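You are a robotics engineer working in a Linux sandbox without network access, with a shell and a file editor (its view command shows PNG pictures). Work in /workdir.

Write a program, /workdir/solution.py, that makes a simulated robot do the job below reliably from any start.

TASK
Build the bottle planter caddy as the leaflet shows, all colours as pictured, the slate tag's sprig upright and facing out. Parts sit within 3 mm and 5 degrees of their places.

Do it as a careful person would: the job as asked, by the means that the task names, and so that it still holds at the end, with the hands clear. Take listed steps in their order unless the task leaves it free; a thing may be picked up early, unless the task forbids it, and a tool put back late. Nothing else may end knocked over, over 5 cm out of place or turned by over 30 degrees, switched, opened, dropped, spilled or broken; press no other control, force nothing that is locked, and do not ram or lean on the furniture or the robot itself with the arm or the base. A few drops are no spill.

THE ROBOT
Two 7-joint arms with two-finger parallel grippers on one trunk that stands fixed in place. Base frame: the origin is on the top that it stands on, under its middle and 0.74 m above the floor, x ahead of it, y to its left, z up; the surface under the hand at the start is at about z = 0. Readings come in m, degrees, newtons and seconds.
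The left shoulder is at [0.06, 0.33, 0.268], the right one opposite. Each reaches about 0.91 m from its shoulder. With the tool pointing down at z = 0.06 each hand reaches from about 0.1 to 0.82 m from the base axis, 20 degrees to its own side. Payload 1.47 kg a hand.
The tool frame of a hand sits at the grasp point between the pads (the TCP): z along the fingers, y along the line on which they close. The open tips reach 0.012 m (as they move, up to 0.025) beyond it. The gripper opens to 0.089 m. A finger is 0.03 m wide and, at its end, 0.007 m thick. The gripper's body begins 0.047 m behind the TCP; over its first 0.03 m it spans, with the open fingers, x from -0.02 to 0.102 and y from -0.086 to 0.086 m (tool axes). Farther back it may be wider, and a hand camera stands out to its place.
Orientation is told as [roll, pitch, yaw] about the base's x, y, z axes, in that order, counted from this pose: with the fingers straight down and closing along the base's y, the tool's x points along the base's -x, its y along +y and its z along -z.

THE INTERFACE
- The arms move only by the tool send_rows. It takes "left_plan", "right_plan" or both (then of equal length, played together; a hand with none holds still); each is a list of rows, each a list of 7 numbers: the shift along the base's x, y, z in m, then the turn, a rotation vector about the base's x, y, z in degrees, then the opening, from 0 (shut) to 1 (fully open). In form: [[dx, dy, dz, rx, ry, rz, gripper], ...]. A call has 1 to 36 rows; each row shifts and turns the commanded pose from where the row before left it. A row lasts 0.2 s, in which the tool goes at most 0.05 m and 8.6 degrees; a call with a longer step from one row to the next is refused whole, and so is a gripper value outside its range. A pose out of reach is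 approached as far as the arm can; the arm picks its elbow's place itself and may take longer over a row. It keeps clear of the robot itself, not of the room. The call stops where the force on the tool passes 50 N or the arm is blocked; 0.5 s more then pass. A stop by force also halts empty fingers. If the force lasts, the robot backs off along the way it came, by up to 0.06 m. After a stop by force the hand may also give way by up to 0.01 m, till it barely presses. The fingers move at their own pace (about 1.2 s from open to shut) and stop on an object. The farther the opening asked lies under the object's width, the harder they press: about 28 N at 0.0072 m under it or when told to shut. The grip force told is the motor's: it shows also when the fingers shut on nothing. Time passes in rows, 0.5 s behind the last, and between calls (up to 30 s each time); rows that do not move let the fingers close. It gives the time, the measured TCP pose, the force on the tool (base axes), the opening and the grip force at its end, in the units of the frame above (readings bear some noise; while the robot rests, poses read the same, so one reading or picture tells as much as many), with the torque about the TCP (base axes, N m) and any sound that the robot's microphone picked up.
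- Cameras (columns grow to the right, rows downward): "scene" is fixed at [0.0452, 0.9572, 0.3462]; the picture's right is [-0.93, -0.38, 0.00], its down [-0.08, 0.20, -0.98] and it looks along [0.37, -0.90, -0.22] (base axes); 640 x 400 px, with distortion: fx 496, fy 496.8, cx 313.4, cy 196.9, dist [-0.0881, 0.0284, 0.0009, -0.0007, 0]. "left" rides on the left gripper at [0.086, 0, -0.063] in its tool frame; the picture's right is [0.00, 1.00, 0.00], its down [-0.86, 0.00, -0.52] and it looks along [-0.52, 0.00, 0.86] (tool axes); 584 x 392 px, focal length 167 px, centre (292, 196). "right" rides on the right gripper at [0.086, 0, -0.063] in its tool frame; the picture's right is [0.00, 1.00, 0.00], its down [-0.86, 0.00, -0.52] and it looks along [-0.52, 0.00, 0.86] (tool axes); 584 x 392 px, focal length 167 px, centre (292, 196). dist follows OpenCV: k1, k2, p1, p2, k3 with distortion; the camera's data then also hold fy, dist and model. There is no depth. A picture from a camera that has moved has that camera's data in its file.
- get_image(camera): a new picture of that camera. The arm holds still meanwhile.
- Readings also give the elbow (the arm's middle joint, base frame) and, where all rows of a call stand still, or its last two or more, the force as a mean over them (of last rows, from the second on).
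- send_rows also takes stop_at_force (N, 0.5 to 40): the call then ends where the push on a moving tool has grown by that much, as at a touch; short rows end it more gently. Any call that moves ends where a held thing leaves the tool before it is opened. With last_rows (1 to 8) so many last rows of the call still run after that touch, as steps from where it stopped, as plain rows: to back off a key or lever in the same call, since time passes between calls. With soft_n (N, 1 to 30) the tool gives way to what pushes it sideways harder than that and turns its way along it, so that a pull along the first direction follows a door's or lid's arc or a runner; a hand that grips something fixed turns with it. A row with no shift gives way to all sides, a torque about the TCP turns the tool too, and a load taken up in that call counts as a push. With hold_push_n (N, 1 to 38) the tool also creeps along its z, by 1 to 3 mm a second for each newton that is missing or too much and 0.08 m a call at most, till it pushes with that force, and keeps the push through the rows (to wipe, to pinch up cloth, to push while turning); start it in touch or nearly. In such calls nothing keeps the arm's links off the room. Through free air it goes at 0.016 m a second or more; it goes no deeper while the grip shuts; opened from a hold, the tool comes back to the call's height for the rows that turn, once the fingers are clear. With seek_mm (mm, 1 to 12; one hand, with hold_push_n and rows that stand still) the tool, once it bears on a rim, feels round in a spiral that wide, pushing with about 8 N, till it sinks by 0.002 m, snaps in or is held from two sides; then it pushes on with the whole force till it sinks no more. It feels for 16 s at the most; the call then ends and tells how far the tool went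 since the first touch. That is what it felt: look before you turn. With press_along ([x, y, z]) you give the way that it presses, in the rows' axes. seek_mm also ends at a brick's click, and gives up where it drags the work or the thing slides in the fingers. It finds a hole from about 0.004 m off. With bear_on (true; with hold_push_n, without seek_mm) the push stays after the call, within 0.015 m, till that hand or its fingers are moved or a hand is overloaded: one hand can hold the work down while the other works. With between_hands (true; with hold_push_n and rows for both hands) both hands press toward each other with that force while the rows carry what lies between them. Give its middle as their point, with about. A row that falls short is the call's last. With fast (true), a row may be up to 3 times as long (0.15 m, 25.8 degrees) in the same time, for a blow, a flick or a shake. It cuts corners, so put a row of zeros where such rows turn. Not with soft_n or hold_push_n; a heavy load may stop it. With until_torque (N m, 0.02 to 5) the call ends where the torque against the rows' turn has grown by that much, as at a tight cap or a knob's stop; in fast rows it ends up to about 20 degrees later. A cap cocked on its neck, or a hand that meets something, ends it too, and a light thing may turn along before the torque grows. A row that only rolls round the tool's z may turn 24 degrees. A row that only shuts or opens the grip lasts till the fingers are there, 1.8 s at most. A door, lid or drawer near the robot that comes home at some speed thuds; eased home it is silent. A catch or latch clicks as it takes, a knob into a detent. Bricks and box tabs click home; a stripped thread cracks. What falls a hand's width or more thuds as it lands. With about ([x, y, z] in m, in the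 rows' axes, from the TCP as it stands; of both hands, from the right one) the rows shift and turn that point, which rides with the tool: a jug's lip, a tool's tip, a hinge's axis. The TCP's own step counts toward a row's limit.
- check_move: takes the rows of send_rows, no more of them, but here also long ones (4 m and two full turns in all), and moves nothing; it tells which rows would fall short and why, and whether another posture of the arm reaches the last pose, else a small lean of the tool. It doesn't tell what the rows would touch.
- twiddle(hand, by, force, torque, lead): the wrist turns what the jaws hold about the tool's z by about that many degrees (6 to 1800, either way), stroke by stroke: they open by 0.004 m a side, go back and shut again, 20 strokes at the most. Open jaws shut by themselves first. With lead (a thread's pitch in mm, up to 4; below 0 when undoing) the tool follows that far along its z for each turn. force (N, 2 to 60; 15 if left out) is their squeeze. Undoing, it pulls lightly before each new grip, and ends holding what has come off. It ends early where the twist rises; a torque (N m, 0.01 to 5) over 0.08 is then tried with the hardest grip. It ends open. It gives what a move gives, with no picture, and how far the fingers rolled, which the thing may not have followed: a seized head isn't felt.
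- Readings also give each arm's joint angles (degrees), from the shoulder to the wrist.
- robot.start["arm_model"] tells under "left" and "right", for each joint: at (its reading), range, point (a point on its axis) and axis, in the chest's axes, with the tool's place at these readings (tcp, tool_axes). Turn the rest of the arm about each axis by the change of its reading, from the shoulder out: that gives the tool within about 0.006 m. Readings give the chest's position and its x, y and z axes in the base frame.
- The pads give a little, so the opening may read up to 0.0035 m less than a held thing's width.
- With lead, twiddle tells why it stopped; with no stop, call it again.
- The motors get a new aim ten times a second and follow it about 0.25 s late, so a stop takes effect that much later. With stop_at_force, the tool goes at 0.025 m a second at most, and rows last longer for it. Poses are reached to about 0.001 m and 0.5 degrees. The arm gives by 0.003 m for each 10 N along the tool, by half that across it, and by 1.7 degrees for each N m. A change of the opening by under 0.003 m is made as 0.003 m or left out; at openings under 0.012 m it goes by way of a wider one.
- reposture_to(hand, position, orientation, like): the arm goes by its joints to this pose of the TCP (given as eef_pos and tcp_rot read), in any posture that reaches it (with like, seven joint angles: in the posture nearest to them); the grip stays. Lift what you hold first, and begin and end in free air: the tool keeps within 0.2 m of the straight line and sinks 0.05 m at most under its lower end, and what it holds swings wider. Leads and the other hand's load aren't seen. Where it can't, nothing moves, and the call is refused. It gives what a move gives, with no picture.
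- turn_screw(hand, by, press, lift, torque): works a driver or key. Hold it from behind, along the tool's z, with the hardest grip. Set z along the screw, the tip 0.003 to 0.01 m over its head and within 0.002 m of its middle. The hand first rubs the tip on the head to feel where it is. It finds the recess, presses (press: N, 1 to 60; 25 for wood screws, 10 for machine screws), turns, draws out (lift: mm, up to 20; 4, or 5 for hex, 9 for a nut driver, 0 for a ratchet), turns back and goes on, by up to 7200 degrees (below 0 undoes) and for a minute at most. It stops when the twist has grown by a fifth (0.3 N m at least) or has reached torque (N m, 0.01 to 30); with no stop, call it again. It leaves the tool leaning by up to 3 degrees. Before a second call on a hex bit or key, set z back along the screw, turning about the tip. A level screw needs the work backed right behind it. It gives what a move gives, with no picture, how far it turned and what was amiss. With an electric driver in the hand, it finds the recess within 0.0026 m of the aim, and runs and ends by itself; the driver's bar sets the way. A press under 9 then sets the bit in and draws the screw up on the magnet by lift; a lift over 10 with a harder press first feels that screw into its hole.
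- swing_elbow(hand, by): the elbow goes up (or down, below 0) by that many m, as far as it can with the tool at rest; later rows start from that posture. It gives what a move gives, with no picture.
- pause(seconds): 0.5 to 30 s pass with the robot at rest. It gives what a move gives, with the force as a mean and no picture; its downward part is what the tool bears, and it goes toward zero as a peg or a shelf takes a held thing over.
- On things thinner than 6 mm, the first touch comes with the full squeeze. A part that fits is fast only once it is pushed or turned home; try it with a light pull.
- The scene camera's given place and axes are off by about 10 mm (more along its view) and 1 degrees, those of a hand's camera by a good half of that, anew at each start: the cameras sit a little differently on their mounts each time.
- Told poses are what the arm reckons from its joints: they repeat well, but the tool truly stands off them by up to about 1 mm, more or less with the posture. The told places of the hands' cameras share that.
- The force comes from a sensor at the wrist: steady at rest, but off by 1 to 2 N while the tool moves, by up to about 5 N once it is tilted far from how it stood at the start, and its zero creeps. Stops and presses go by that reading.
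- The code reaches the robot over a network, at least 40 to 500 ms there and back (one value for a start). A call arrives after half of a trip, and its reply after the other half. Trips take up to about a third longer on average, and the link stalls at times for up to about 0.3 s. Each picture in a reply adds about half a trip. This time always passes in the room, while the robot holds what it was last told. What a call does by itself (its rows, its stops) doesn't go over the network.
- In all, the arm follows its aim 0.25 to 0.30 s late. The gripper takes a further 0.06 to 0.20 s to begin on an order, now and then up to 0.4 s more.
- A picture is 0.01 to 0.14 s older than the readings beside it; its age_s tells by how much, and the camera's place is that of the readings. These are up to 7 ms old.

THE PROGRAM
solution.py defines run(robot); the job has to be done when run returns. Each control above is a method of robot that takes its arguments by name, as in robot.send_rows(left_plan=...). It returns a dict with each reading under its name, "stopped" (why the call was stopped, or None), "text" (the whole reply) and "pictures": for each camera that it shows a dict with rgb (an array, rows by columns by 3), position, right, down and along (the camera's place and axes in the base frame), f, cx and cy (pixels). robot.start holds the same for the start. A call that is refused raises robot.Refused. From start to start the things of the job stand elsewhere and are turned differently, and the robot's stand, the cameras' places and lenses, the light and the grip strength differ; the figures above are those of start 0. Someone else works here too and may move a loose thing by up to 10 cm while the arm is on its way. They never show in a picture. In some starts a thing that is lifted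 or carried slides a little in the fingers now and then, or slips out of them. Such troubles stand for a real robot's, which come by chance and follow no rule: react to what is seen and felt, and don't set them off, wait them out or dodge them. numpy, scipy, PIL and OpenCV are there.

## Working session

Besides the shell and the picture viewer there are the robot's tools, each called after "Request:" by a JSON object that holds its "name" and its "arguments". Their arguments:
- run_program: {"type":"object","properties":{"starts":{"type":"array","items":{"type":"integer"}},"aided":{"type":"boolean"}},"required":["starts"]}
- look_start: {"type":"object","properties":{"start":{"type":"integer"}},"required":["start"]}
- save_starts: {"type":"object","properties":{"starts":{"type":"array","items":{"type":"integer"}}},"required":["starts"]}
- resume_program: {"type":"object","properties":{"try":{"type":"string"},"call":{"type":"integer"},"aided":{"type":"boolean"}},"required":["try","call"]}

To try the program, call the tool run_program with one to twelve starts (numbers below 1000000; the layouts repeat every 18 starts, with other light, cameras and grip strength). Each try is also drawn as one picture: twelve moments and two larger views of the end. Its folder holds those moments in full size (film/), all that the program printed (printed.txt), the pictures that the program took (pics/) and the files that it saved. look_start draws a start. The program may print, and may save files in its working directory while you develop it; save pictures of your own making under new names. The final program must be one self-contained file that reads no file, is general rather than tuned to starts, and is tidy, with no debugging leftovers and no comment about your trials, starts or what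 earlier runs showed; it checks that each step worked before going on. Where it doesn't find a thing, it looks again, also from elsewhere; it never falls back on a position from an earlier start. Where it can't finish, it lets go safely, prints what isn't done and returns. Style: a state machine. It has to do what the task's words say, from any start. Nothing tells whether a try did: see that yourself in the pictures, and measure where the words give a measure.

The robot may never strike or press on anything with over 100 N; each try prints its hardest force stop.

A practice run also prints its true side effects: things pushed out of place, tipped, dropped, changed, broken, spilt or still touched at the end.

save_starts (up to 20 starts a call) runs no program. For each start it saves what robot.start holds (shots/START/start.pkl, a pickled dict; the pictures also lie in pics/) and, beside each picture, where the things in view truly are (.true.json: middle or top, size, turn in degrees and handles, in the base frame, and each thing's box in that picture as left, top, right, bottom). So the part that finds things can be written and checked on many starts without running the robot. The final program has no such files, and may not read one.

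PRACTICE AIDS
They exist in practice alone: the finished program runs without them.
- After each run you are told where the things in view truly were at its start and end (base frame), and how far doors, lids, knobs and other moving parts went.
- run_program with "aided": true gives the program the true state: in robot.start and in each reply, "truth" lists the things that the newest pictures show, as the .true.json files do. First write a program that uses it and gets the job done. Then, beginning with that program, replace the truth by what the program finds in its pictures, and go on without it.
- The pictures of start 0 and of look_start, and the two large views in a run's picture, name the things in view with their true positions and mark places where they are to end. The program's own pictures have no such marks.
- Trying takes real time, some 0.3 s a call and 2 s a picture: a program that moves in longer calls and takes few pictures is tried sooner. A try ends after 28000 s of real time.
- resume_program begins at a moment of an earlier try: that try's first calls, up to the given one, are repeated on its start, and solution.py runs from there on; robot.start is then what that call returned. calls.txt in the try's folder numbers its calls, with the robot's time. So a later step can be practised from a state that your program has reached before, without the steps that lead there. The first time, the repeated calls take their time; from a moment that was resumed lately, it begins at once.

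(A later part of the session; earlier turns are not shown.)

```bash
cd /workdir/dev && cat p7_job.py
```

```text
# -------------------------------------------------------------------------------- the job

SURVEY_HEIGHT = 0.35
SURVEY_ARCS = {'left': ((0.27, -60, 100, 7), (0.52, 90, -50, 11)), 'right': ((0.27, -40, 70, 6), (0.52, 60, -15, 7))}
FOUR_SIDES = (45, 135, 225, 315)
FOLDED, PARKED = 0.29, 0.47
SLIDES = np.arange(0, 22, 3) * MM
PECKS = np.array([(0, 0), (1, 0), (-1, 0), (0, 1), (0, -1), (1, 1), (-1, -1), (1, -1), (-1, 1),
                  (2, 0), (-2, 0), (0, 2), (0, -2)]) * 1.1 * MM
MOST_TRIES = 20


class Job:
    """The state machine.  Each state is a method that returns the next state, or None at the end."""

    def __init__(self, robot):
        self.robot = robot
        self.arms = [Arm(robot, 'left'), Arm(robot, 'right')]
        self.parts = leaflet_parts()
        self.base = self.part = self.parts[0]
        self.scene = Scene(self.parts, [arm.shoulder[:2] for arm in self.arms])
        self.transfer = None
        self.gripped = None     # the pose of the part in the tool frame when it was taken
        self.held = None        # and its pose there now
        self.setbacks = 0       # the troubles since it was taken

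    def run(self):
        state = self.survey
        while state:
            try:
                state = state()
            except (Trouble, self.robot.Refused) as trouble:
                print(f'{self.part.name}: {trouble}')
                self.part.tries += 1
                state = None if state == self.finish else self.recover if self.part.tries < MOST_TRIES else self.finish
        missing = [part.name for part in self.parts if not part.seated]
        print(f'Not done: {", ".join(missing)}.' if missing else 'The caddy is built.')

    # States

    def survey(self):
        """Looks over the whole bench, calibrates the cameras, and finds the parts and the obstacles.

        The tag stands in the tightest spot, so its surroundings are looked at from all sides.
        """
        for arm in self.arms:
            arm.move([lifted(arm.pose, max(SURVEY_HEIGHT - arm.pose[2, 3], MM))])
        self.park(self.arms[1])
        views = self.look_over_bench()
        for arm in self.arms:
            own = [view for view in views if view.camera is arm.camera]
            balance_colour(arm.camera, own)
            calibrate_on_features(arm.camera, own)
        locate([self.base], views, Area(*BENCH), self.scene.known())
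        if self.base.pose is None:
            self.base.tries += 6
            raise Trouble('not found')
        self.calibrate_on_base(best_views(views, self.base.middle(), 16))
        locate(self.parts[1:], views, Area(*BENCH), self.scene.known())
        for part in self.scene.known(self.scene.trunk):
            if part.kind is TAG:
                part.pose = part.pose @ turn('z', 180 * (part.pose[0, 1] < 0))
                views += self.look_round(self.nearest_arm(part.middle()), part.middle(), 0.33, range(30, 360, 60))
            part.fallen = part.pose[2, 2] < 0.99
            part.origin = None if part.fallen else part.pose
        self.scene.map_the_rest(views)
        return self.lay_base

    def lay_base(self):
        """Looks at the base from near by, and has it moved if it lies where the job can't be done."""
        for arm in self.arms[:]:
            if np.linalg.norm(self.base.middle() - arm.shoulder) < 0.7:
                self.calibrate_on_base(self.look_round(arm, self.base.middle(), 0.14, FOUR_SIDES))
        self.base.waypoint = better_place_for_base(self.scene, self.arms, self.parts)
        self.base.seated = self.base.waypoint is None
        return self.choose

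    def choose(self):
        """Takes the next of the leaflet's steps."""
        self.part = next((part for part in self.parts if not part.seated), self.part)
        if self.part.seated or self.part.tries >= MOST_TRIES:
            return self.finish
        return self.search if self.base.pose is None or self.part.pose is None else self.plan

    def search(self):
        """Looks for the base or the part round where it was, or else over the whole bench, and then from near by."""
        part = self.base if self.base.pose is None else self.part
        others = [other for other in self.scene.known(*self.load) if not (other.seated and part is self.base)]
        views = []
        if part.last_seen is not None:
            centre = apply(part.last_seen, part.shape.middle[None])[0]
            views = self.look_round(self.nearest_arm(centre), centre, 0.3, range(30, 360, 60), aside=0.05)
            relocate(part, views, Area(centre[:2] - 0.4, centre[:2] + 0.4), others)
            if part.pose is None and part is not self.base and confirmed(part, self.goal(), views):
                part.pose = self.goal()
        if part.pose is None and not self.load:
            views += self.look_over_bench()
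            relocate(part, views, Area(*BENCH), others)
        if part.pose is None:
            self.part.tries += 5
            raise Trouble(f'the {part.name} is not to be found')
        if part is self.base:
            self.move_work(part.last_seen, part.pose)
            return self.carry if self.load else self.lay_base if self.part is self.base else self.choose
        return self.inspect

    def inspect(self):
        """Looks at the part from near by and from all sides, to tell how it lies."""
        part, centre = self.part, self.part.middle()
        views = self.look_round(self.nearest_arm(centre), centre, 0.13, range(30, 360, 60), aside=0.04)
        if np.linalg.norm((self.goal() - part.pose)[:2, 3]) < 0.07 and confirmed(part, self.goal(), views):
            part.pose, part.seated = self.goal(), not (part.askew and part.kind.funnel)
            return self.probe if part.kind is CUP and part.fallen else self.choose
        reach, part.last_seen = part.shape.size + 0.06, part.pose
        relocate(part, views, Area(centre[:2] - reach, centre[:2] + reach), self.scene.known(part))
        if part.pose is None:
            raise Trouble('it is not where it seemed to be')
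        if part.kind is CUP and not part.fallen and part.pose[:3, 2] @ part.last_seen[:3, 2] < 0:
            part.pose = part.pose @ OVERTURNS[CUP]
        if part.kind is TAG:
            part.pose = turn_to_sprig(part.pose, max(views, key=lambda view: abs(unit(view.eye - centre) @ part.pose[:3, 1])))
        return self.choose

    def plan(self):
        """Chooses an arm and a grip with which the robot can fetch the part and set it down."""
        part = self.part
        for attempt in range(24):
            if attempt % 6 == 0 and part is not self.base:
                part.waypoint = None
                part.waypoint = halfway_place(self.scene, self.arms, part, self.goal())
            options = transfers(self.scene, self.arms, part, part.pose, self.goal())
            if not options:
                break
            self.transfer = options[0]
            self.use(self.transfer.arm)
            if all(self.arm.can_follow(legs) for legs in self.rehearsals()):
                return self.approach
        if part is self.base:
            part.seated = True
            return self.choose
        part.tries += 2
        part.lose()
        raise Trouble('no grip serves to fetch it and set it down')

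    def approach(self):
        """Hovers over the part and makes sure that it is still where it was."""
        part, arm = self.part, self.arm
        part.tries += 1
        arm.opening = FULL_OPENING
        self.travel(self.hover(self.pick_pose()))
        view = arm.look()
        merit, frame = measure(part, part.pose, [view], self.scene.known(part), 2 if part.askew else 4, part.askew)
        print('  seen', part.name, round(merit, 2), round(part.merit, 2), np.round(difference(part.pose, frame)[:3] * 1000, 1))
        if merit < 0.35 * part.merit:
            part.lose()
            raise Trouble('it is not where it was')
        expected, part.pose = part.pose, turn_to_sprig(frame, view) if part.kind is TAG else frame
        return self.choose if misfit(part, part.pose, expected) > 8 * MM else self.grip

    def grip(self):
        """Lowers the open fingers round the part, feeling for anything in the way, and shuts them."""
        part, arm, grip = self.part, self.arm, self.transfer.grip
        pick = self.pick_pose()
        lead = shift(*0.03 * unit(UP - pick[2, 1] * pick[:3, 1])) @ pick
        arm.opening = grip.opening
        arm.move([lifted(lead, max(arm.pose[2, 3] - lead[2, 3] - 0.01, 0))], 5 * MM)
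        if arm.send([lead, pick], 4 * MM, stop_at_force=5) and arm.pose[2, 3] > pick[2, 3] + 3 * MM:
            arm.refused.append(pick)
            raise Trouble('the fingers met something on their way down')
        arm.settle(pick, tolerance=0.7 * MM)
        arm.open_to(grip.width - 12 * MM)
        if not self.holding():
            raise Trouble(f'the fingers shut to {arm.width:.3f} m')
        self.setbacks = 0
        held = inverse(arm.pose) @ part.pose @ self.transfer.taken
        if part is self.base:
            self.held = held
            return self.slide_base
        held[1, 3] -= apply(held, grip.middle[None])[0, 1]
        frame = fit(part.shape, arm.pose @ held, [arm.look()], (2, 0.4, 2, 0.3, 1.5, 0.3), 4 * MM, about=arm.pose)[0]
        self.held = self.gripped = inverse(arm.pose) @ frame
        self.rise()
        return self.carry

    def slide_base(self):
        """Slides the base over the bench, held by the wood between two of its pockets."""
        arm, base = self.arm, self.base
        arm.send([base.waypoint @ inverse(self.held)], 2 * MM)
        base.pose, base.seated = arm.pose @ self.held, True
        self.let_go()
        self.calibrate_on_base(self.look_round(arm, base.middle(), 0.14, (90, 180, 270)))
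        return self.choose

    def carry(self):
        """Brings the part over its place, and looks at how it lies in the fingers and where the base is."""
        part, arm = self.part, self.arm
        for _ in range(8):
            costs = self.placing_costs(self.goal())
            if np.isinf(costs.min()):
                break
            self.transfer.placed = part.kind.twins[costs.argmin()]
            over = self.hover(self.place_pose(), part.kind.depth)
            if arm.can_follow(self.way_to(over) + [[over, self.place_pose()]]):
                self.travel(over)
                if not self.sight() and part.waypoint is None:
                    aside = self.base.pose[:3, 1] * np.sign((arm.shoulder - over[:3, 3]) @ self.base.pose[:3, 1])
                    self.travel(shift(*0.06 * aside + 0.02 * UP) @ over)
                    self.sight()
                    self.travel(over)
                return self.seat
        raise Trouble('no way to set it down as it is held')

    def seat(self):
        """Lowers the part into its place by touch.  Where it lands on the rim, tries again a little to one side."""
        part, arm, depth = self.part, self.arm, self.part.kind.depth
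        arm.settle(lifted(self.place_pose(), self.height()), self.held, tolerance=1.5 * MM)
        if arm.send([lifted(self.place_pose(), depth + 6 * MM)], 4 * MM, stop_at_force=4):
            arm.move([lifted(arm.pose, 6 * MM)], 3 * MM)
        for along, across in PECKS if part.waypoint is None else PECKS[:1]:
            self.sight()
            closing = arm.pose[:3, 1]
            place = shift(*along * np.cross(closing, UP) + across * closing) @ self.place_pose()
            arm.settle(lifted(place, self.height()), self.held)
            arm.send([lifted(place, -3 * MM)], MM, stop_at_force=3)
            self.check_hold()
            if self.height() < depth - 3 * MM and part.waypoint is None:
                arm.press(4)
            self.check_hold()
            self.measure_load(arm.look())
            print('  seated?', round(misfit(part, part.pose, self.goal()) * 1000, 1), round(self.height() * 1000, 1))
            if misfit(part, part.pose, self.goal()) < depth / 2:
                return self.release
            arm.move([lifted(arm.pose, max(depth - self.height(), 0) + 5 * MM)], 3 * MM)
        if part.waypoint is not None:
            arm.refused.append(self.place_pose())
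        raise Trouble('it does not go in')

    def release(self):
        """Lets go and draws back."""
        part, next_state = self.part, self.verify if self.part.waypoint is None else self.inspect
        part.pose, part.waypoint, part.askew = self.goal() @ self.transfer.placed, None, False
        self.let_go()
        return next_state

    def verify(self):
        """Checks that the part sits in its place."""
        part = self.part
        part.seated = confirmed(part, part.pose, [self.arm.look()])
        return self.inspect if not part.seated else self.probe if part.kind is CUP and part.fallen else self.choose

    def probe(self):
        """Feels with shut fingers whether a cup stands in its pocket with its mouth up.  Glass hardly shows that."""
        part, arm, self.transfer = self.part, self.arm, None
        tools = shift(*part.middle()[:2], part.top() + tip_reach(0) - BITE) @ ANY_TURN @ TOOL_DOWN
        tool = tools[np.argmin(pose_costs(self.scene, arm, tools, 0, part) + np.abs(arm.stations(tools)[:, 3] - arm.station[3]) / 500)]
        self.travel(self.hover(tool))
        arm.open_to(0)
        arm.send([tool], 2 * MM, stop_at_force=4)
        if arm.pose[2, 3] > tool[2, 3] + BITE / 2:
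            part.pose, part.seated = part.pose @ OVERTURNS[CUP], False
        part.fallen = False
        self.let_go()
        return self.choose

    def recover(self):
        """Draws the hand back after any trouble.  With the part still in hand it tries again, then puts it aside."""
        if self.load and self.part is not self.base and self.holding() and self.setbacks < 7:
            self.setbacks += 1
            self.rise()
            if self.setbacks > 2 or self.part.waypoint is not None:
                self.part.waypoint = min(vacant_places(self.scene, self.part), default=None,
                                         key=lambda place: self.placing_costs(place).min() + 4 * (1 - place[2, 2]))
            return self.search if self.base.pose is None else self.carry
        if self.load:
            self.put_down()
        self.let_go()
        self.arm.untangle()
        return self.choose if self.base.merit else self.survey

    def finish(self):
        """Leaves the hands empty and clear of the work."""
        if self.load:
            self.put_down()
            self.let_go()
        self.park(self.arm)

    # Helpers

    @property
    def arm(self):
        """The arm at work.  The other one is parked."""
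        return self.arms[0]

    @property
    def load(self):
        return () if self.held is None else (self.part,)

    def use(self, arm):
        if arm is not self.arm:
            self.park(self.arm)
            self.arms.reverse()
            arm.swing_to((FOLDED, *arm.station[1:]))

    def nearest_arm(self, point):
        return self.arm if self.load else min(self.arms, key=lambda arm: np.linalg.norm(point - arm.shoulder) + 0.1 * (arm is not self.arm))

    def park(self, arm):
        """Swings the folded arm to its own side, then stretches it so that its elbow leaves the middle free."""
        station = np.array([FOLDED, 85 * arm.side, 0.38, 180, 0, 0])
        legs = self.route(arm, station, hand_skin(arm.opening))
        if legs is not None:
            arm.follow(legs)
            arm.swing_to((PARKED, *station[1:]))

    def skin(self):
        """Points on the hand and its load, in the tool frame."""
        if self.held is None:
            return hand_skin(FULL_OPENING)
        return np.vstack([hand_skin(self.transfer.grip.opening), apply(self.held, self.part.shape.skin)])

    def route(self, arm, station, skin):
        """The first clear way to a station that the robot says it can follow, or else the first clear one."""
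        first = None
        for legs in routes(self.scene, arm, arm.station, station, skin, *self.load):
            if not legs or arm.shortfall(legs) is None:
                return legs
            first = first or legs
        return first

    def way_to(self, tool):
        legs = self.route(self.arm, self.arm.stations(tool[None])[0], self.skin())
        if legs is None:
            self.arm.refused.append(tool)
            raise Trouble('no clear way')
        return legs

    def travel(self, tool):
        self.arm.follow(self.way_to(tool), 40 * MM if self.held is None else 30 * MM)
        self.check_hold()

    def hover(self, tool, least=0.0):
        """The pose over this one at which the hand and its load are above all that stands near."""
        points = apply(tool, self.skin())
        start = max(least + 15 * MM, self.scene.ceiling() + 15 * MM - points[:, 2].min())
        for height in start + np.arange(0, 0.25, 5 * MM):
            if self.scene.gap(points + height * UP, *self.load).min() > 12 * MM and (
                    self.held is not None or points[:, 2].min() + height > self.part.top() + 25 * MM):
                break
        return self.arm.within_reach(lifted(tool, height)[None])[0]

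    def rise(self):
        """Lifts the load clear of its place.  One that leans in a slot is first drawn out along its own axis."""
        axis = (self.arm.pose @ self.held)[:3, 2]
        drawn = shift(*BASE_TOP * (axis - axis[2] * UP) * (axis[2] > 0.8)) @ self.arm.pose
        over = self.hover(drawn, self.part.kind.depth)
        self.arm.move([lifted(drawn, BASE_TOP * max(axis[2], 0.8)), over], 10 * MM)
        self.check_hold()

    def put_down(self):
        """Lowers whatever the hand still holds till it touches, and gives the part up as lost."""
        if self.holding():
            self.arm.send([lifted(self.arm.pose, -self.arm.pose[2, 3])], 4 * MM, stop_at_force=4)
        self.part.pose, self.part.askew = self.arm.pose @ self.held, self.part is not self.base
        self.part.lose()

    def let_go(self):
        """Opens the fingers a little and lifts them above the part."""
        arm = self.arm
        if self.transfer and arm.opening < self.transfer.grip.width:
            arm.open_to(self.transfer.grip.width + RELEASE_PLAY)
        self.held = None
        points = apply(arm.pose, hand_skin(arm.opening))
        top = max(TALLEST_LOOSE, self.part.top() if self.part.pose is not None else 0)
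        arm.send(arm.within_reach(lifted(arm.pose, max(top + 0.03 - points[:, 2].min(), 0.01))[None]), 10 * MM)
        arm.opening = FULL_OPENING

    def holding(self):
        return max(self.transfer.grip.width - 6 * MM, 0.7 * MM) < self.arm.width < self.transfer.grip.width + 4 * MM

    def check_hold(self):
        if self.held is not None:
            self.part.pose = self.arm.pose @ self.held
            if not self.holding():
                raise Trouble('it has left the fingers')

    def goal(self):
        """Where the present part is to go."""
        if self.part.waypoint is not None:
            return self.part.waypoint
        if self.part.kind is HANDLE:
            left, right = (apply(part.pose, BOARD_SHOULDER * UP[None])[0] for part in self.parts if part.kind is BOARD)
            return shift(*(left + right) / 2) @ turn('z', np.degrees(np.arctan2(*(right - left)[1::-1])))
        return self.base.pose @ self.part.seat

    def pick_pose(self):
        return self.part.pose @ self.transfer.taken @ self.transfer.grip.tool

    def place_pose(self):
        return self.goal() @ self.transfer.placed @ inverse(self.held)

    def placing_costs(self, goal):
        """How awkward it is to set the load down at a goal, for each of its twins."""
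        tools = goal @ self.part.kind.twins @ inverse(self.held)
        return (pose_costs(self.scene, self.arm, tools, self.transfer.grip.width + RELEASE_PLAY, self.part)
                + np.abs(self.arm.stations(tools)[:, 3] - self.arm.station[3]) / 500)

    def height(self):
        """How far the load is above its place."""
        return self.arm.pose[2, 3] - self.place_pose()[2, 3]

    def rehearsals(self):
        """Rough ways from where the hand is to where it will take the part, and to where it will leave it."""
        for tool in (self.pick_pose(), self.goal() @ self.transfer.placed @ self.transfer.grip.tool):
            end = self.arm.stations(tool[None])[0]
            end[2] = max(self.arm.station[2], end[2] + 0.09)
            across = self.arm.sweep(self.arm.station, end)
            yield [across, [across[-1], tool]]

    def look_from(self, tools):
        """A list with a picture from the first of these poses that is clear; empty if none is."""
        points = apply(tools, self.skin())
        clear = ((self.scene.gap(points, *self.load).min(1) > TRAVEL_GAP) & (points[..., 2].min(1) > self.scene.ceiling() + 15 * MM)
                 & (self.arm.dislike(tools) < 9))
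        if not clear.any():
            return []
        self.travel(tools[clear.argmax()])
        view = self.arm.look()
        view.load = [copy.copy(part) for part in self.load]
        return [view]

    def look_over_bench(self):
        """Pictures from two arcs for each arm.  Those taken so far tell how far ahead there is room."""
        views = []
        for arm in self.arms[:]:
            self.use(arm)
            for radius, first, last, count in SURVEY_ARCS[arm.name]:
                way, farthest = 1 if last > first else -1, back_edge(views) - 0.1 if views else np.inf
                for i, azimuth in enumerate(np.linspace(first, last, count)):
                    spin = 180 - 90 * way + (-30, 0, 30, 0)[i % 4]
                    tools = arm.poses([(radius, azimuth, SURVEY_HEIGHT, spin, -10 * way * (i % 2), 8 - 8 * (i % 3))])
                    tools[:, 0, 3] = np.minimum(tools[:, 0, 3], farthest)
                    views += self.look_from(tools)
        return views

    def look_round(self, arm, point, height, spins, aside=0.0):
        """Pictures from above a point, with the camera on different sides of it and the hand that far aside."""
        self.use(arm)
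        radius, azimuth = arm.stations(shift(*point)[None] @ TOOL_DOWN)[0, :2]
        views = []
        for spin in spins if arm.station[3] < 180 else spins[::-1]:
            stations = [(max(radius, 0.24 + aside), azimuth, z, spin, 0, 0) for z in np.arange(height, 0.46, 0.02)]
            views += self.look_from(arm.within_reach(arm.poses(stations) @ shift(aside, 0, 0)))
        return views

    def calibrate_on_base(self, views):
        cameras = [arm.camera for arm in self.arms if any(view.camera is arm.camera for view in views)]
        self.base.pose = fit(BASE.shape, self.base.pose, views, (10, 10, 0.2, 0.05, 0.05, 5),
                             blockers=self.scene.known(self.base), cameras=cameras)[0]

    def move_work(self, before, after):
        """Notes a new pose of the base, and of what stands in it."""
        for part in self.scene.known(self.base):
            if part.seated:
                part.pose = after @ inverse(before) @ part.pose
        self.base.pose, self.base.seated = after, True

    def measure_load(self, view):
        """Measures how far the part has slid down between the fingers.  In a funnel that does not matter."""
        part, tool = self.part, self.arm.pose
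        if not part.kind.funnel:
            spread = (1.5, 0.4, 2, 0.3, 4 if part.kind is HANDLE else 1.5, 0.3)
            starts = [lifted(tool @ self.gripped, -slide) for slide in SLIDES] + [tool @ self.held]
            frames, supports = zip(*[fit(part.shape, start, [view], spread, 3 * MM, about=tool) for start in starts])
            best = np.argmax(np.nan_to_num(supports) - 4 * np.array([np.linalg.norm((frame - starts[-1])[:3, 3]) for frame in frames]))
            print('  held', part.name, np.int32(np.nan_to_num(supports) * 100), best, np.round(difference(self.gripped, inverse(tool) @ frames[best]) * ([1000] * 3 + [57.3] * 3), 1))
            self.held = inverse(tool) @ frames[best]
        part.pose = tool @ self.held

    def measure_work(self, view):
        """Measures the base and the boards in it.  Tells whether the picture shows enough of them."""
        view.load = [copy.copy(part) for part in self.load]
        frame, support = fit(BASE.shape, self.base.pose, [view], (3, 3, 0.3, 0.05, 0.05, 1), 4 * MM, self.scene.known(self.base, *self.load))
        print('  base', round(support, 2), np.round(difference(self.base.pose, frame) * ([1000] * 3 + [57.3] * 3), 1))
        if np.isnan(support):
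            return False
        if support < 0.35:
            self.base.lose()
            raise Trouble('the base has moved')
        self.move_work(self.base.pose, frame)
        for board in self.parts:
            if board.kind is BOARD and board.seated and self.part.kind is HANDLE:
                frame, support = fit(board.shape, board.pose, [view], (0.3, 0.3, 0.3, 0.5, 0.5, 0.5), 3 * MM, about=board.pose)
                print('  board', round(support, 2), np.round((apply(frame, BOARD_SHOULDER * UP[None]) - apply(board.pose, BOARD_SHOULDER * UP[None]))[0] * 1000, 1))
                board.pose = frame if support > 0.4 else board.pose
        return True

    def sight(self):
        """Measures the load and the work in one picture.  Tells whether the work shows in it."""
        view = self.arm.look()
        self.measure_load(view)
        return self.part.waypoint is None and self.measure_work(view)


def run(robot):
    Job(robot).run()
```

```bash
cd /workdir/dev && cat p1_geometry.py p2_kit.py
```

```text
"""Builds the bottle planter caddy with two arms, guided by the hand cameras.

The job is a state machine (class Job).  It surveys the table, then takes the leaflet's steps
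in order; each part is planned for, looked at, gripped, carried, seated and checked.
Lengths are in metres and angles in degrees.  A pose is a 4 x 4 matrix in the robot's base frame.
"""
import copy
import functools
import itertools
import re

import cv2
import numpy as np
from scipy import ndimage
from scipy.optimize import least_squares
from scipy.spatial.transform import Rotation, Slerp

MM = 0.001
UP = np.array([0.0, 0.0, 1.0])


# ---------------------------------------------------------------------------------- poses

def pose(rotation=np.eye(3), place=(0, 0, 0)):
    result = np.eye(4)
    result[:3, :3], result[:3, 3] = rotation, place
    return result


def stack(rotations, places):
    result = np.tile(np.eye(4), (len(places), 1, 1))
    result[:, :3, :3], result[:, :3, 3] = rotations.as_matrix(), places
    return result


def shift(x, y, z):
    return pose(place=(x, y, z))


def lifted(frame, height):
    return shift(0, 0, height) @ frame


def turn(axes, degrees):
    return pose(Rotation.from_euler(axes, degrees, degrees=True).as_matrix())


def nudge(step):
    """The pose for a shift and a rotation vector (radians)."""
    return pose(Rotation.from_rotvec(step[3:]).as_matrix(), step[:3])


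def difference(start, end):
    """The shift and the rotation vector (radians) from one pose to another, in base axes."""
    return np.r_[end[:3, 3] - start[:3, 3], Rotation.from_matrix(end[:3, :3] @ start[:3, :3].T).as_rotvec()]


def apply(frame, points):
    return points @ np.swapaxes(frame[..., :3, :3], -1, -2) + frame[..., None, :3, 3]


def unit(vectors):
    return vectors / np.maximum(np.linalg.norm(vectors, axis=-1, keepdims=True), 1e-12)


def angle_between(a, b):
    return np.degrees(np.arccos(np.clip(np.sum(unit(a) * unit(b), -1), -1, 1)))


inverse = np.linalg.inv
TOOL_DOWN = turn('y', 180)


# --------------------------------------------------------------------------------- solids

def line(start, end, pitch=4 * MM):
    """Samples of a straight edge: rows of a point and its tangent."""
    start, end = np.asarray(start, float), np.asarray(end, float)
    count = int(np.clip(np.linalg.norm(end - start) / pitch, 2, 30))
    along = (np.arange(count)[:, None] + 1) / (count + 1)
    return np.c_[start + along * (end - start), np.tile(unit(end - start), (count, 1))]


def circle(x, y, z, radius, count=36):
    angle = np.arange(count) * 2 * np.pi / count
    cos, sin = np.cos(angle), np.sin(angle)
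    return np.c_[x + radius * cos, y + radius * sin, z + 0 * cos, -sin, cos, 0 * cos]


def rectangle(x, y, z, length, width):
    corners = [(x + i * length / 2, y + j * width / 2, z) for i, j in ((1, 1), (-1, 1), (-1, -1), (1, -1))]
    return np.vstack([line(corners[i - 1], corners[i]) for i in range(4)])


class Box:
    """A block between two corners, given in millimetres."""

    def __init__(self, corner, opposite):
        self.low, self.high = np.sort([corner, opposite], axis=0) * MM
        self.corners = np.array(list(itertools.product(*zip(self.low, self.high))))

    def distance(self, points):
        beyond = np.maximum(self.low - points, points - self.high)
        return np.linalg.norm(np.maximum(beyond, 0), axis=-1) + np.minimum(beyond.max(-1), 0)

    def skin(self, pitch):
        steps = [np.linspace(a, b, int((b - a) / pitch) + 2) for a, b in zip(self.low, self.high)]
        points = np.array(list(itertools.product(*steps)))
        return points[self.distance(points) > -1e-6]

    def edges(self):
        return np.vstack([line(a, b) for a, b in itertools.combinations(self.corners, 2) if np.sum(a != b) == 1])

    def limbs(self, eye):
        return np.zeros((0, 6))


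class Cone:
    """A cylinder or truncated cone round the z axis, given in millimetres."""

    def __init__(self, bottom, bottom_radius, top, top_radius):
        self.z, self.radius = np.array([bottom, top]) * MM, np.array([bottom_radius, top_radius]) * MM
        self.slope = (top_radius - bottom_radius) / (top - bottom)
        self.corners = np.vstack([circle(0, 0, z, r, 24)[:, :3] for z, r in zip(self.z, self.radius)])

    def radius_at(self, z):
        return self.radius[0] + self.slope * (z - self.z[0])

    def distance(self, points):
        z = points[..., 2]
        side = (np.hypot(points[..., 0], points[..., 1]) - self.radius_at(z)) / np.hypot(1, self.slope)
        end = np.maximum(self.z[0] - z, z - self.z[1])
        return np.where(np.minimum(side, end) > 0, np.hypot(side, end), np.maximum(side, end))

    def skin(self, pitch):
        levels = np.linspace(*self.z, int(np.ptp(self.z) / pitch) + 2)
        return np.vstack([circle(0, 0, z, self.radius_at(z), 12)[:, :3] for z in levels])

    def limbs(self, eye):
        """The two lines along which the side turns away from the eye."""
        ratio = self.radius_at(eye[2]) / max(np.hypot(eye[0], eye[1]), 1e-6)
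        if abs(ratio) > 0.9:
            return np.zeros((0, 6))
        angles = np.arctan2(eye[1], eye[0]) + np.array([-1, 1]) * np.arccos(ratio)
        return np.vstack([line(*[(r * np.cos(a), r * np.sin(a), z) for z, r in zip(self.z, self.radius)])
                          for a in angles])


class Shape:
    """A rigid body: convex solids, and the sharp edges that a camera can see on it."""

    def __init__(self, solids, edges=(np.zeros((0, 6)),), pitch=12 * MM):
        self.solids, self.edges = solids, np.vstack(edges)
        self.corners = np.vstack([solid.corners for solid in solids])
        self.skin = np.vstack([solid.skin(pitch) for solid in solids])
        self.middle = (self.corners.min(0) + self.corners.max(0)) / 2
        self.extent = np.ptp(self.corners, axis=0)
        self.size = np.linalg.norm(self.corners - self.middle, axis=1).max()

    def distance(self, points):
        return np.min([solid.distance(points) for solid in self.solids], axis=0)

    def surface(self, count):
        """Evenly spread points on the surface, and the outward normals there."""
        points = np.vstack([solid.skin(4 * MM) for solid in self.solids])
        points = points[self.distance(points) > -MM]
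        chosen, distances = [0], np.inf
        while len(chosen) < count:
            distances = np.minimum(distances, np.linalg.norm(points - points[chosen[-1]], axis=1))
            chosen.append(distances.argmax())
        steps = 1.5 * MM * np.eye(3)
        return points[chosen], unit(self.distance(points[chosen, None] + steps) - self.distance(points[chosen, None] - steps))

    def outline(self, eye):
        """The edge samples that the body itself does not hide from the eye."""
        samples = np.vstack([self.edges] + [solid.limbs(eye) for solid in self.solids])
        steps = np.array([2, 4, 7, 11, 16, 22, 30, 40, 52])[:, None, None] * MM
        depth = self.distance(samples[:, :3] + steps * unit(eye - samples[:, :3])).min(0)
        return samples[depth > -0.2 * MM]


# ---------------------------------------------------------------------------- the gripper

FULL_OPENING = 89 * MM
FINGER_HALF_WIDTH = 15 * MM
HAND_BODY = [Box((-24, -53, -47), (30, 53, -77)), Box((-37, -53, -77), (37, 53, -150)),
             Box((75, -16, -62), (113, 16, -99)), Box((37, -16, -95), (100, 16, -135)),
             Box((-42, -42, -150), (42, 42, -230))]
BODY_SKIN = np.vstack([solid.skin(pitch * MM) for solid, pitch in zip(HAND_BODY, (12, 16, 12, 16, 25))])


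def tip_reach(width):
    """How far the fingertips stand beyond the TCP at this opening."""
    return np.interp(width, np.array([0, 30, 54, 66, 78, 89]) * MM, np.array([25, 24.5, 22, 20, 16.5, 12]) * MM)


def fingers(width):
    """The solids of both fingers with their links, in the tool frame."""
    pad, tip = width / 2 / MM, tip_reach(width) / MM
    pieces = ((15, 0, 8, 0, 12), (15, 0, 12, 12, 40), (16, 0, 20, 40, 50), (16, 0, 29, 50, 62), (9, 8, 46, 56, 90))
    return [Box((-half, side * (pad + inner), tip - low), (half, side * (pad + outer), tip - high))
            for side in (1, -1) for half, inner, outer, low, high in pieces]


@functools.lru_cache(maxsize=None)
def hand_skin(width):
    return np.vstack([BODY_SKIN] + [solid.skin(9 * MM) for solid in fingers(width)])


# -------------------------------------------------------------------------------- the kit
# Each part has its origin in the middle of its foot, with z up as it stands in the caddy.

BASE_TOP, BASE_FLOOR = 34 * MM, 14 * MM
POCKETS = [(x * MM, 8 * MM) for x in (-70, 0, 70)]
MORTISES = [(x * MM, 0.0) for x in (-122, 122)]
TAG_SLOT = (0.0, -39 * MM)
RACK_FLOOR = 12 * MM
NECK_ABOVE_CUP, PLANT_ABOVE_NECK = 17.5 * MM, 48.5 * MM
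POT_HEIGHT, BOARD_SHOULDER = 36 * MM, 185 * MM

# A colour: a path in the plane of log(red / green) and log(blue / green), the path's half width,
# and the range of log brightness against the table.
COLOURS = {
    'green glass': ([(-0.6, -0.46), (-1.6, -1.38)], 0.18, (-2.6, 0.6)),
    'amber glass': ([(0.75, -0.55), (0.97, -0.98), (1.35, -0.45), (0.9, -0.42)], 0.17, (-2.0, 1.0)),
    'blue glass': ([(-0.2, 0.62), (-0.5, 1.3), (-0.17, 1.0), (-0.15, 1.65)], 0.18, (-2.4, 1.0)),
    'green plant': ([(-0.3, -0.5), (-0.6, -1.15)], 0.17, (-5.0, -1.6)),
    'purple plant': ([(0.45, 0.4), (0.9, 0.9)], 0.2, (-5.0, -1.6)),
    'yellow plant': ([(0.33, -0.75), (0.4, -1.35)], 0.16, (-4.2, -0.9)),
    'pot': ([(0.1, -0.1), (0.23, -0.35)], 0.09, (-3.8, -1.6)),
    'light wood': ([(0.23, -0.1), (0.35, -0.38)], 0.09, (-1.3, 0.7)),
    'wood': ([(0.26, -0.17), (0.72, -0.78)], 0.1, (-2.9, 0.5)),
    'walnut': ([(0.1, 0.23), (0.33, -0.04), (0.5, -0.2)], 0.075, (-2.6, -0.1)),
    'slate': ([(-0.04, 0.24), (0.1, -0.1)], 0.12, (-4.5, -1.1)),
}


class Hold:
    """Where the pads may take a part: their middle and the part's width there (mm), the tool's yaw
    and roll, the angles by which it may lean about the line on which the pads close, and a cost."""

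    def __init__(self, middle, width, yaw=0, roll=0, leans=range(-50, 51, 10), cost=0.0):
        self.frame = shift(*np.multiply(middle, MM)) @ turn('xz', (roll, yaw))
        self.width, self.leans, self.cost = width * MM, leans, cost


class Kind:
    """What the parts of one kind share.

    rests: the poses in which it usually lies (a tilt and a level), before any turn about the vertical.
    perches: the tilts at which it may be put down on the table, to be taken anew.
    twins: the turns that leave the part looking the same.
    depth: how far it sinks into its seat.
    funnel: whether that seat is a cone in which it has to centre itself.
    """

    def __init__(self, name, shape, rests, perches, twins, holds, depth=BASE_TOP - BASE_FLOOR, funnel=False):
        self.name, self.shape, self.twins, self.holds = name, shape, np.array(twins), holds
        self.depth, self.funnel = depth, funnel
        self.rests = [self.resting(tilt, level) for tilt, level in rests]
        self.perches = [self.resting(tilt, 0) for tilt in perches]
        self.round = len(twins) > 4

    def resting(self, tilt, level):
        """The pose at which the tilted part stands on a level, with its middle over the origin."""
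        frame = turn('xy', tilt) @ shift(*-self.shape.middle)
        return lifted(frame, level - apply(frame, self.shape.corners)[:, 2].min())


def block_shape(boxes, marks=()):
    return Shape(boxes, [box.edges() for box in boxes] + list(marks))


def rim(height):
    return [circle(0, 0, height * MM, 27 * MM), circle(0, 0, height * MM, 24 * MM)]


NO_TURN = [np.eye(4)]
HALF_TURN = [np.eye(4), turn('z', 180)]
ANY_TURN = [turn('z', angle) for angle in range(0, 360, 10)]
STANDING, IN_RACK = ((0, 0), 0), ((0, 0), RACK_FLOOR)
STEEP = [*range(60, 181, 15), *range(-165, -59, 15)]

BASE = Kind('base',
            Shape([Box((-140, -52, 0), (140, 52, 34))],
                  [rectangle(0, 0, BASE_TOP, 280 * MM, 104 * MM), rectangle(*TAG_SLOT, BASE_TOP, 61.2 * MM, 5.8 * MM)]
                  + [circle(*at, BASE_TOP, 27.75 * MM) for at in POCKETS]
                  + [rectangle(*at, BASE_TOP, 12.6 * MM, 44.6 * MM) for at in MORTISES]),
            [STANDING], [], NO_TURN,
            [Hold((x, 8, 29), 23, yaw, leans=[0]) for x in (-35, 35) for yaw in (-90, 90)])
CUP = Kind('cup',
           Shape([Cone(0, 27, 70, 27)], rim(70) + [circle(0, 0, 0, 27 * MM)]),
           [STANDING, ((0, 90), 0)], [(0, 0), (0, 90)], ANY_TURN,
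           [Hold((0, 0, 52), 54), Hold((0, 0, 30), 54, leans=STEEP, cost=2), Hold((0, 0, 35), 70, roll=90, leans=[0], cost=4)])
NECK = Kind('neck',
            Shape([Cone(0, 11, 30, 11), Cone(30, 11, 55, 27), Cone(55, 27, 80, 27)], rim(80) + [circle(0, 0, 0, 11 * MM, 12)]),
            [STANDING, IN_RACK, ((0, 73.8), 0)], [(0, 0), (0, 73.8)], ANY_TURN,
            [Hold((0, 0, 68), 54), Hold((0, 0, 66), 54, leans=STEEP, cost=2), Hold((0, 0, 12), 22, leans=STEEP, cost=3),
             Hold((0, 0, 40), 80, roll=90, leans=[0], cost=5)],
            depth=70 * MM - NECK_ABOVE_CUP, funnel=True)
PLANT = Kind('succulent',
             Shape([Cone(0, 19, 36, 20.5), Cone(36, 23, 48, 23), Cone(48, 23, 60, 12)],
                   [circle(0, 0, 0, 19 * MM), circle(0, 0, 46 * MM, 23 * MM)]),
             [STANDING, ((0, 80), 0)], [(0, 0), (0, 80)], ANY_TURN,
             [Hold((0, 0, 48), 50), Hold((0, 0, 16), 40, leans=STEEP, cost=2), Hold((0, 0, 31), 62, roll=90, leans=[0], cost=5)],
             depth=80 * MM - PLANT_ABOVE_NECK, funnel=True)
TAG = Kind('tag',
           block_shape([Box((-30, -2.5, 0), (30, 2.5, 50))]),
           [IN_RACK, STANDING, ((90, 0), 0)], [(0, 0), (0, 90), (0, -90)], NO_TURN,
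           [Hold((0, y, 43), 60, 90, leans=range(-35, 1, 5), cost=-y / 20) for y in (0, -4, -8)]
           + [Hold((0, -16.2 * side, 41), 60, 90 * side, leans=[-45, -40], cost=3) for side in (1, -1)]
           + [Hold((0, 0, 42), 5, yaw, leans=[-20, 0, 20], cost=1) for yaw in (0, 180)]
           + [Hold((0, 0, 25), 5, yaw, leans=[-135, -45, 45, 135], cost=3) for yaw in (0, 180)])
BOARD = Kind('end board',
             block_shape([Box((-6, -22, 0), (6, 22, 185)), Box((-6, -8, 185), (6, 8, 205))]),
             [IN_RACK, ((0, 90), 0)], [(0, 90)], HALF_TURN,
             [Hold((0, 0, 160), 12, 90), Hold((0, 0, 165), 44, cost=0.5)]
             + [Hold((-14, 0, z), 44, leans=range(-55, -34, 5), cost=cost) for z, cost in ((160, 2), (120, 3))]
             + [Hold((-6.5, 0, z), 44, yaw, leans=[-90 * side], cost=3) for z in (50, 100, 150) for yaw, side in ((0, 1), (180, -1))])
HANDLE = Kind('handle',
              block_shape([Box((-140, -16, 0), (140, 16, 14))], [rectangle(*at, 14 * MM, 12.8 * MM, 16.8 * MM) for at in MORTISES]),
              [IN_RACK, STANDING], [(0, 0), (55, 0), (-55, 0)], HALF_TURN,
              [Hold((x, 0, 14), 32, leans=[0], cost=abs(x + 35) / 30) for x in (-20, -35, -50, -90)]
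              + [Hold((x, 0, 9), 34, roll=roll, leans=[0], cost=2) for x in (-20, -35, -50) for roll in (-12, 12)]
              + [Hold((x, -10 * side, 7), 14, roll=90 * side, leans=[0], cost=3) for x in (0, -50) for side in (1, -1)])
TRUNK = Kind('trunk', Shape([Cone(0, 46, 90, 46), Box((-110, -32, 85), (72, 32, 108)), Box((-70, -25, 108), (20, 25, 900))]),
             [], [], NO_TURN, [])


class Part:
    """One part of the kit, with its seat in the base's frame."""

    def __init__(self, name, kind, colour, seat=None):
        self.name, self.kind, self.colour, self.seat = name, kind, colour, seat
        self.shape = kind.shape
        self.pose = None        # where it is, if that is known
        self.last_seen = None   # where it was when it was lost
        self.origin = None      # where it stood at first
        self.waypoint = None    # where it is to go before it goes to its seat
        self.merit = 0.0        # how well the pictures showed it at first
        self.askew = False      # whether it may lean on something
        self.fallen = False     # whether it may have fallen over, so that its ends may be mistaken
        self.tries, self.seated = 0, False

    def middle(self):
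        return apply(self.pose, self.shape.middle[None])[0]

    def top(self):
        return apply(self.pose, self.shape.corners)[:, 2].max()

    def lose(self):
        self.last_seen, self.pose, self.waypoint = self.pose, None, None
        self.seated, self.fallen = False, True


def leaflet_parts():
    """The parts in the leaflet's order.  Colours run from left to right as seen from the tag."""
    glasses, plants = ('green', 'amber', 'blue'), ('green', 'purple', 'yellow')
    neck_level = BASE_FLOOR + NECK_ABOVE_CUP
    rows = ((CUP, glasses, 'glass', BASE_FLOOR), (NECK, glasses, 'glass', neck_level),
            (PLANT, plants, 'plant', neck_level + PLANT_ABOVE_NECK))
    parts = [Part('base', BASE, 'light wood')]
    for kind, hues, stuff, level in rows:
        parts += [Part(f'{hue} {kind.name}', kind, f'{hue} {stuff}', shift(*at, level)) for hue, at in zip(hues, POCKETS)]
    parts.append(Part('slate tag', TAG, 'slate', shift(*TAG_SLOT, BASE_FLOOR)))
    parts += [Part(f'{side} end board', BOARD, 'wood', shift(*at, BASE_FLOOR)) for side, at in zip(('left', 'right'), MORTISES)]
    parts.append(Part('handle', HANDLE, 'walnut', shift(0, 0, BASE_FLOOR + BOARD_SHOULDER)))
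    return parts
```

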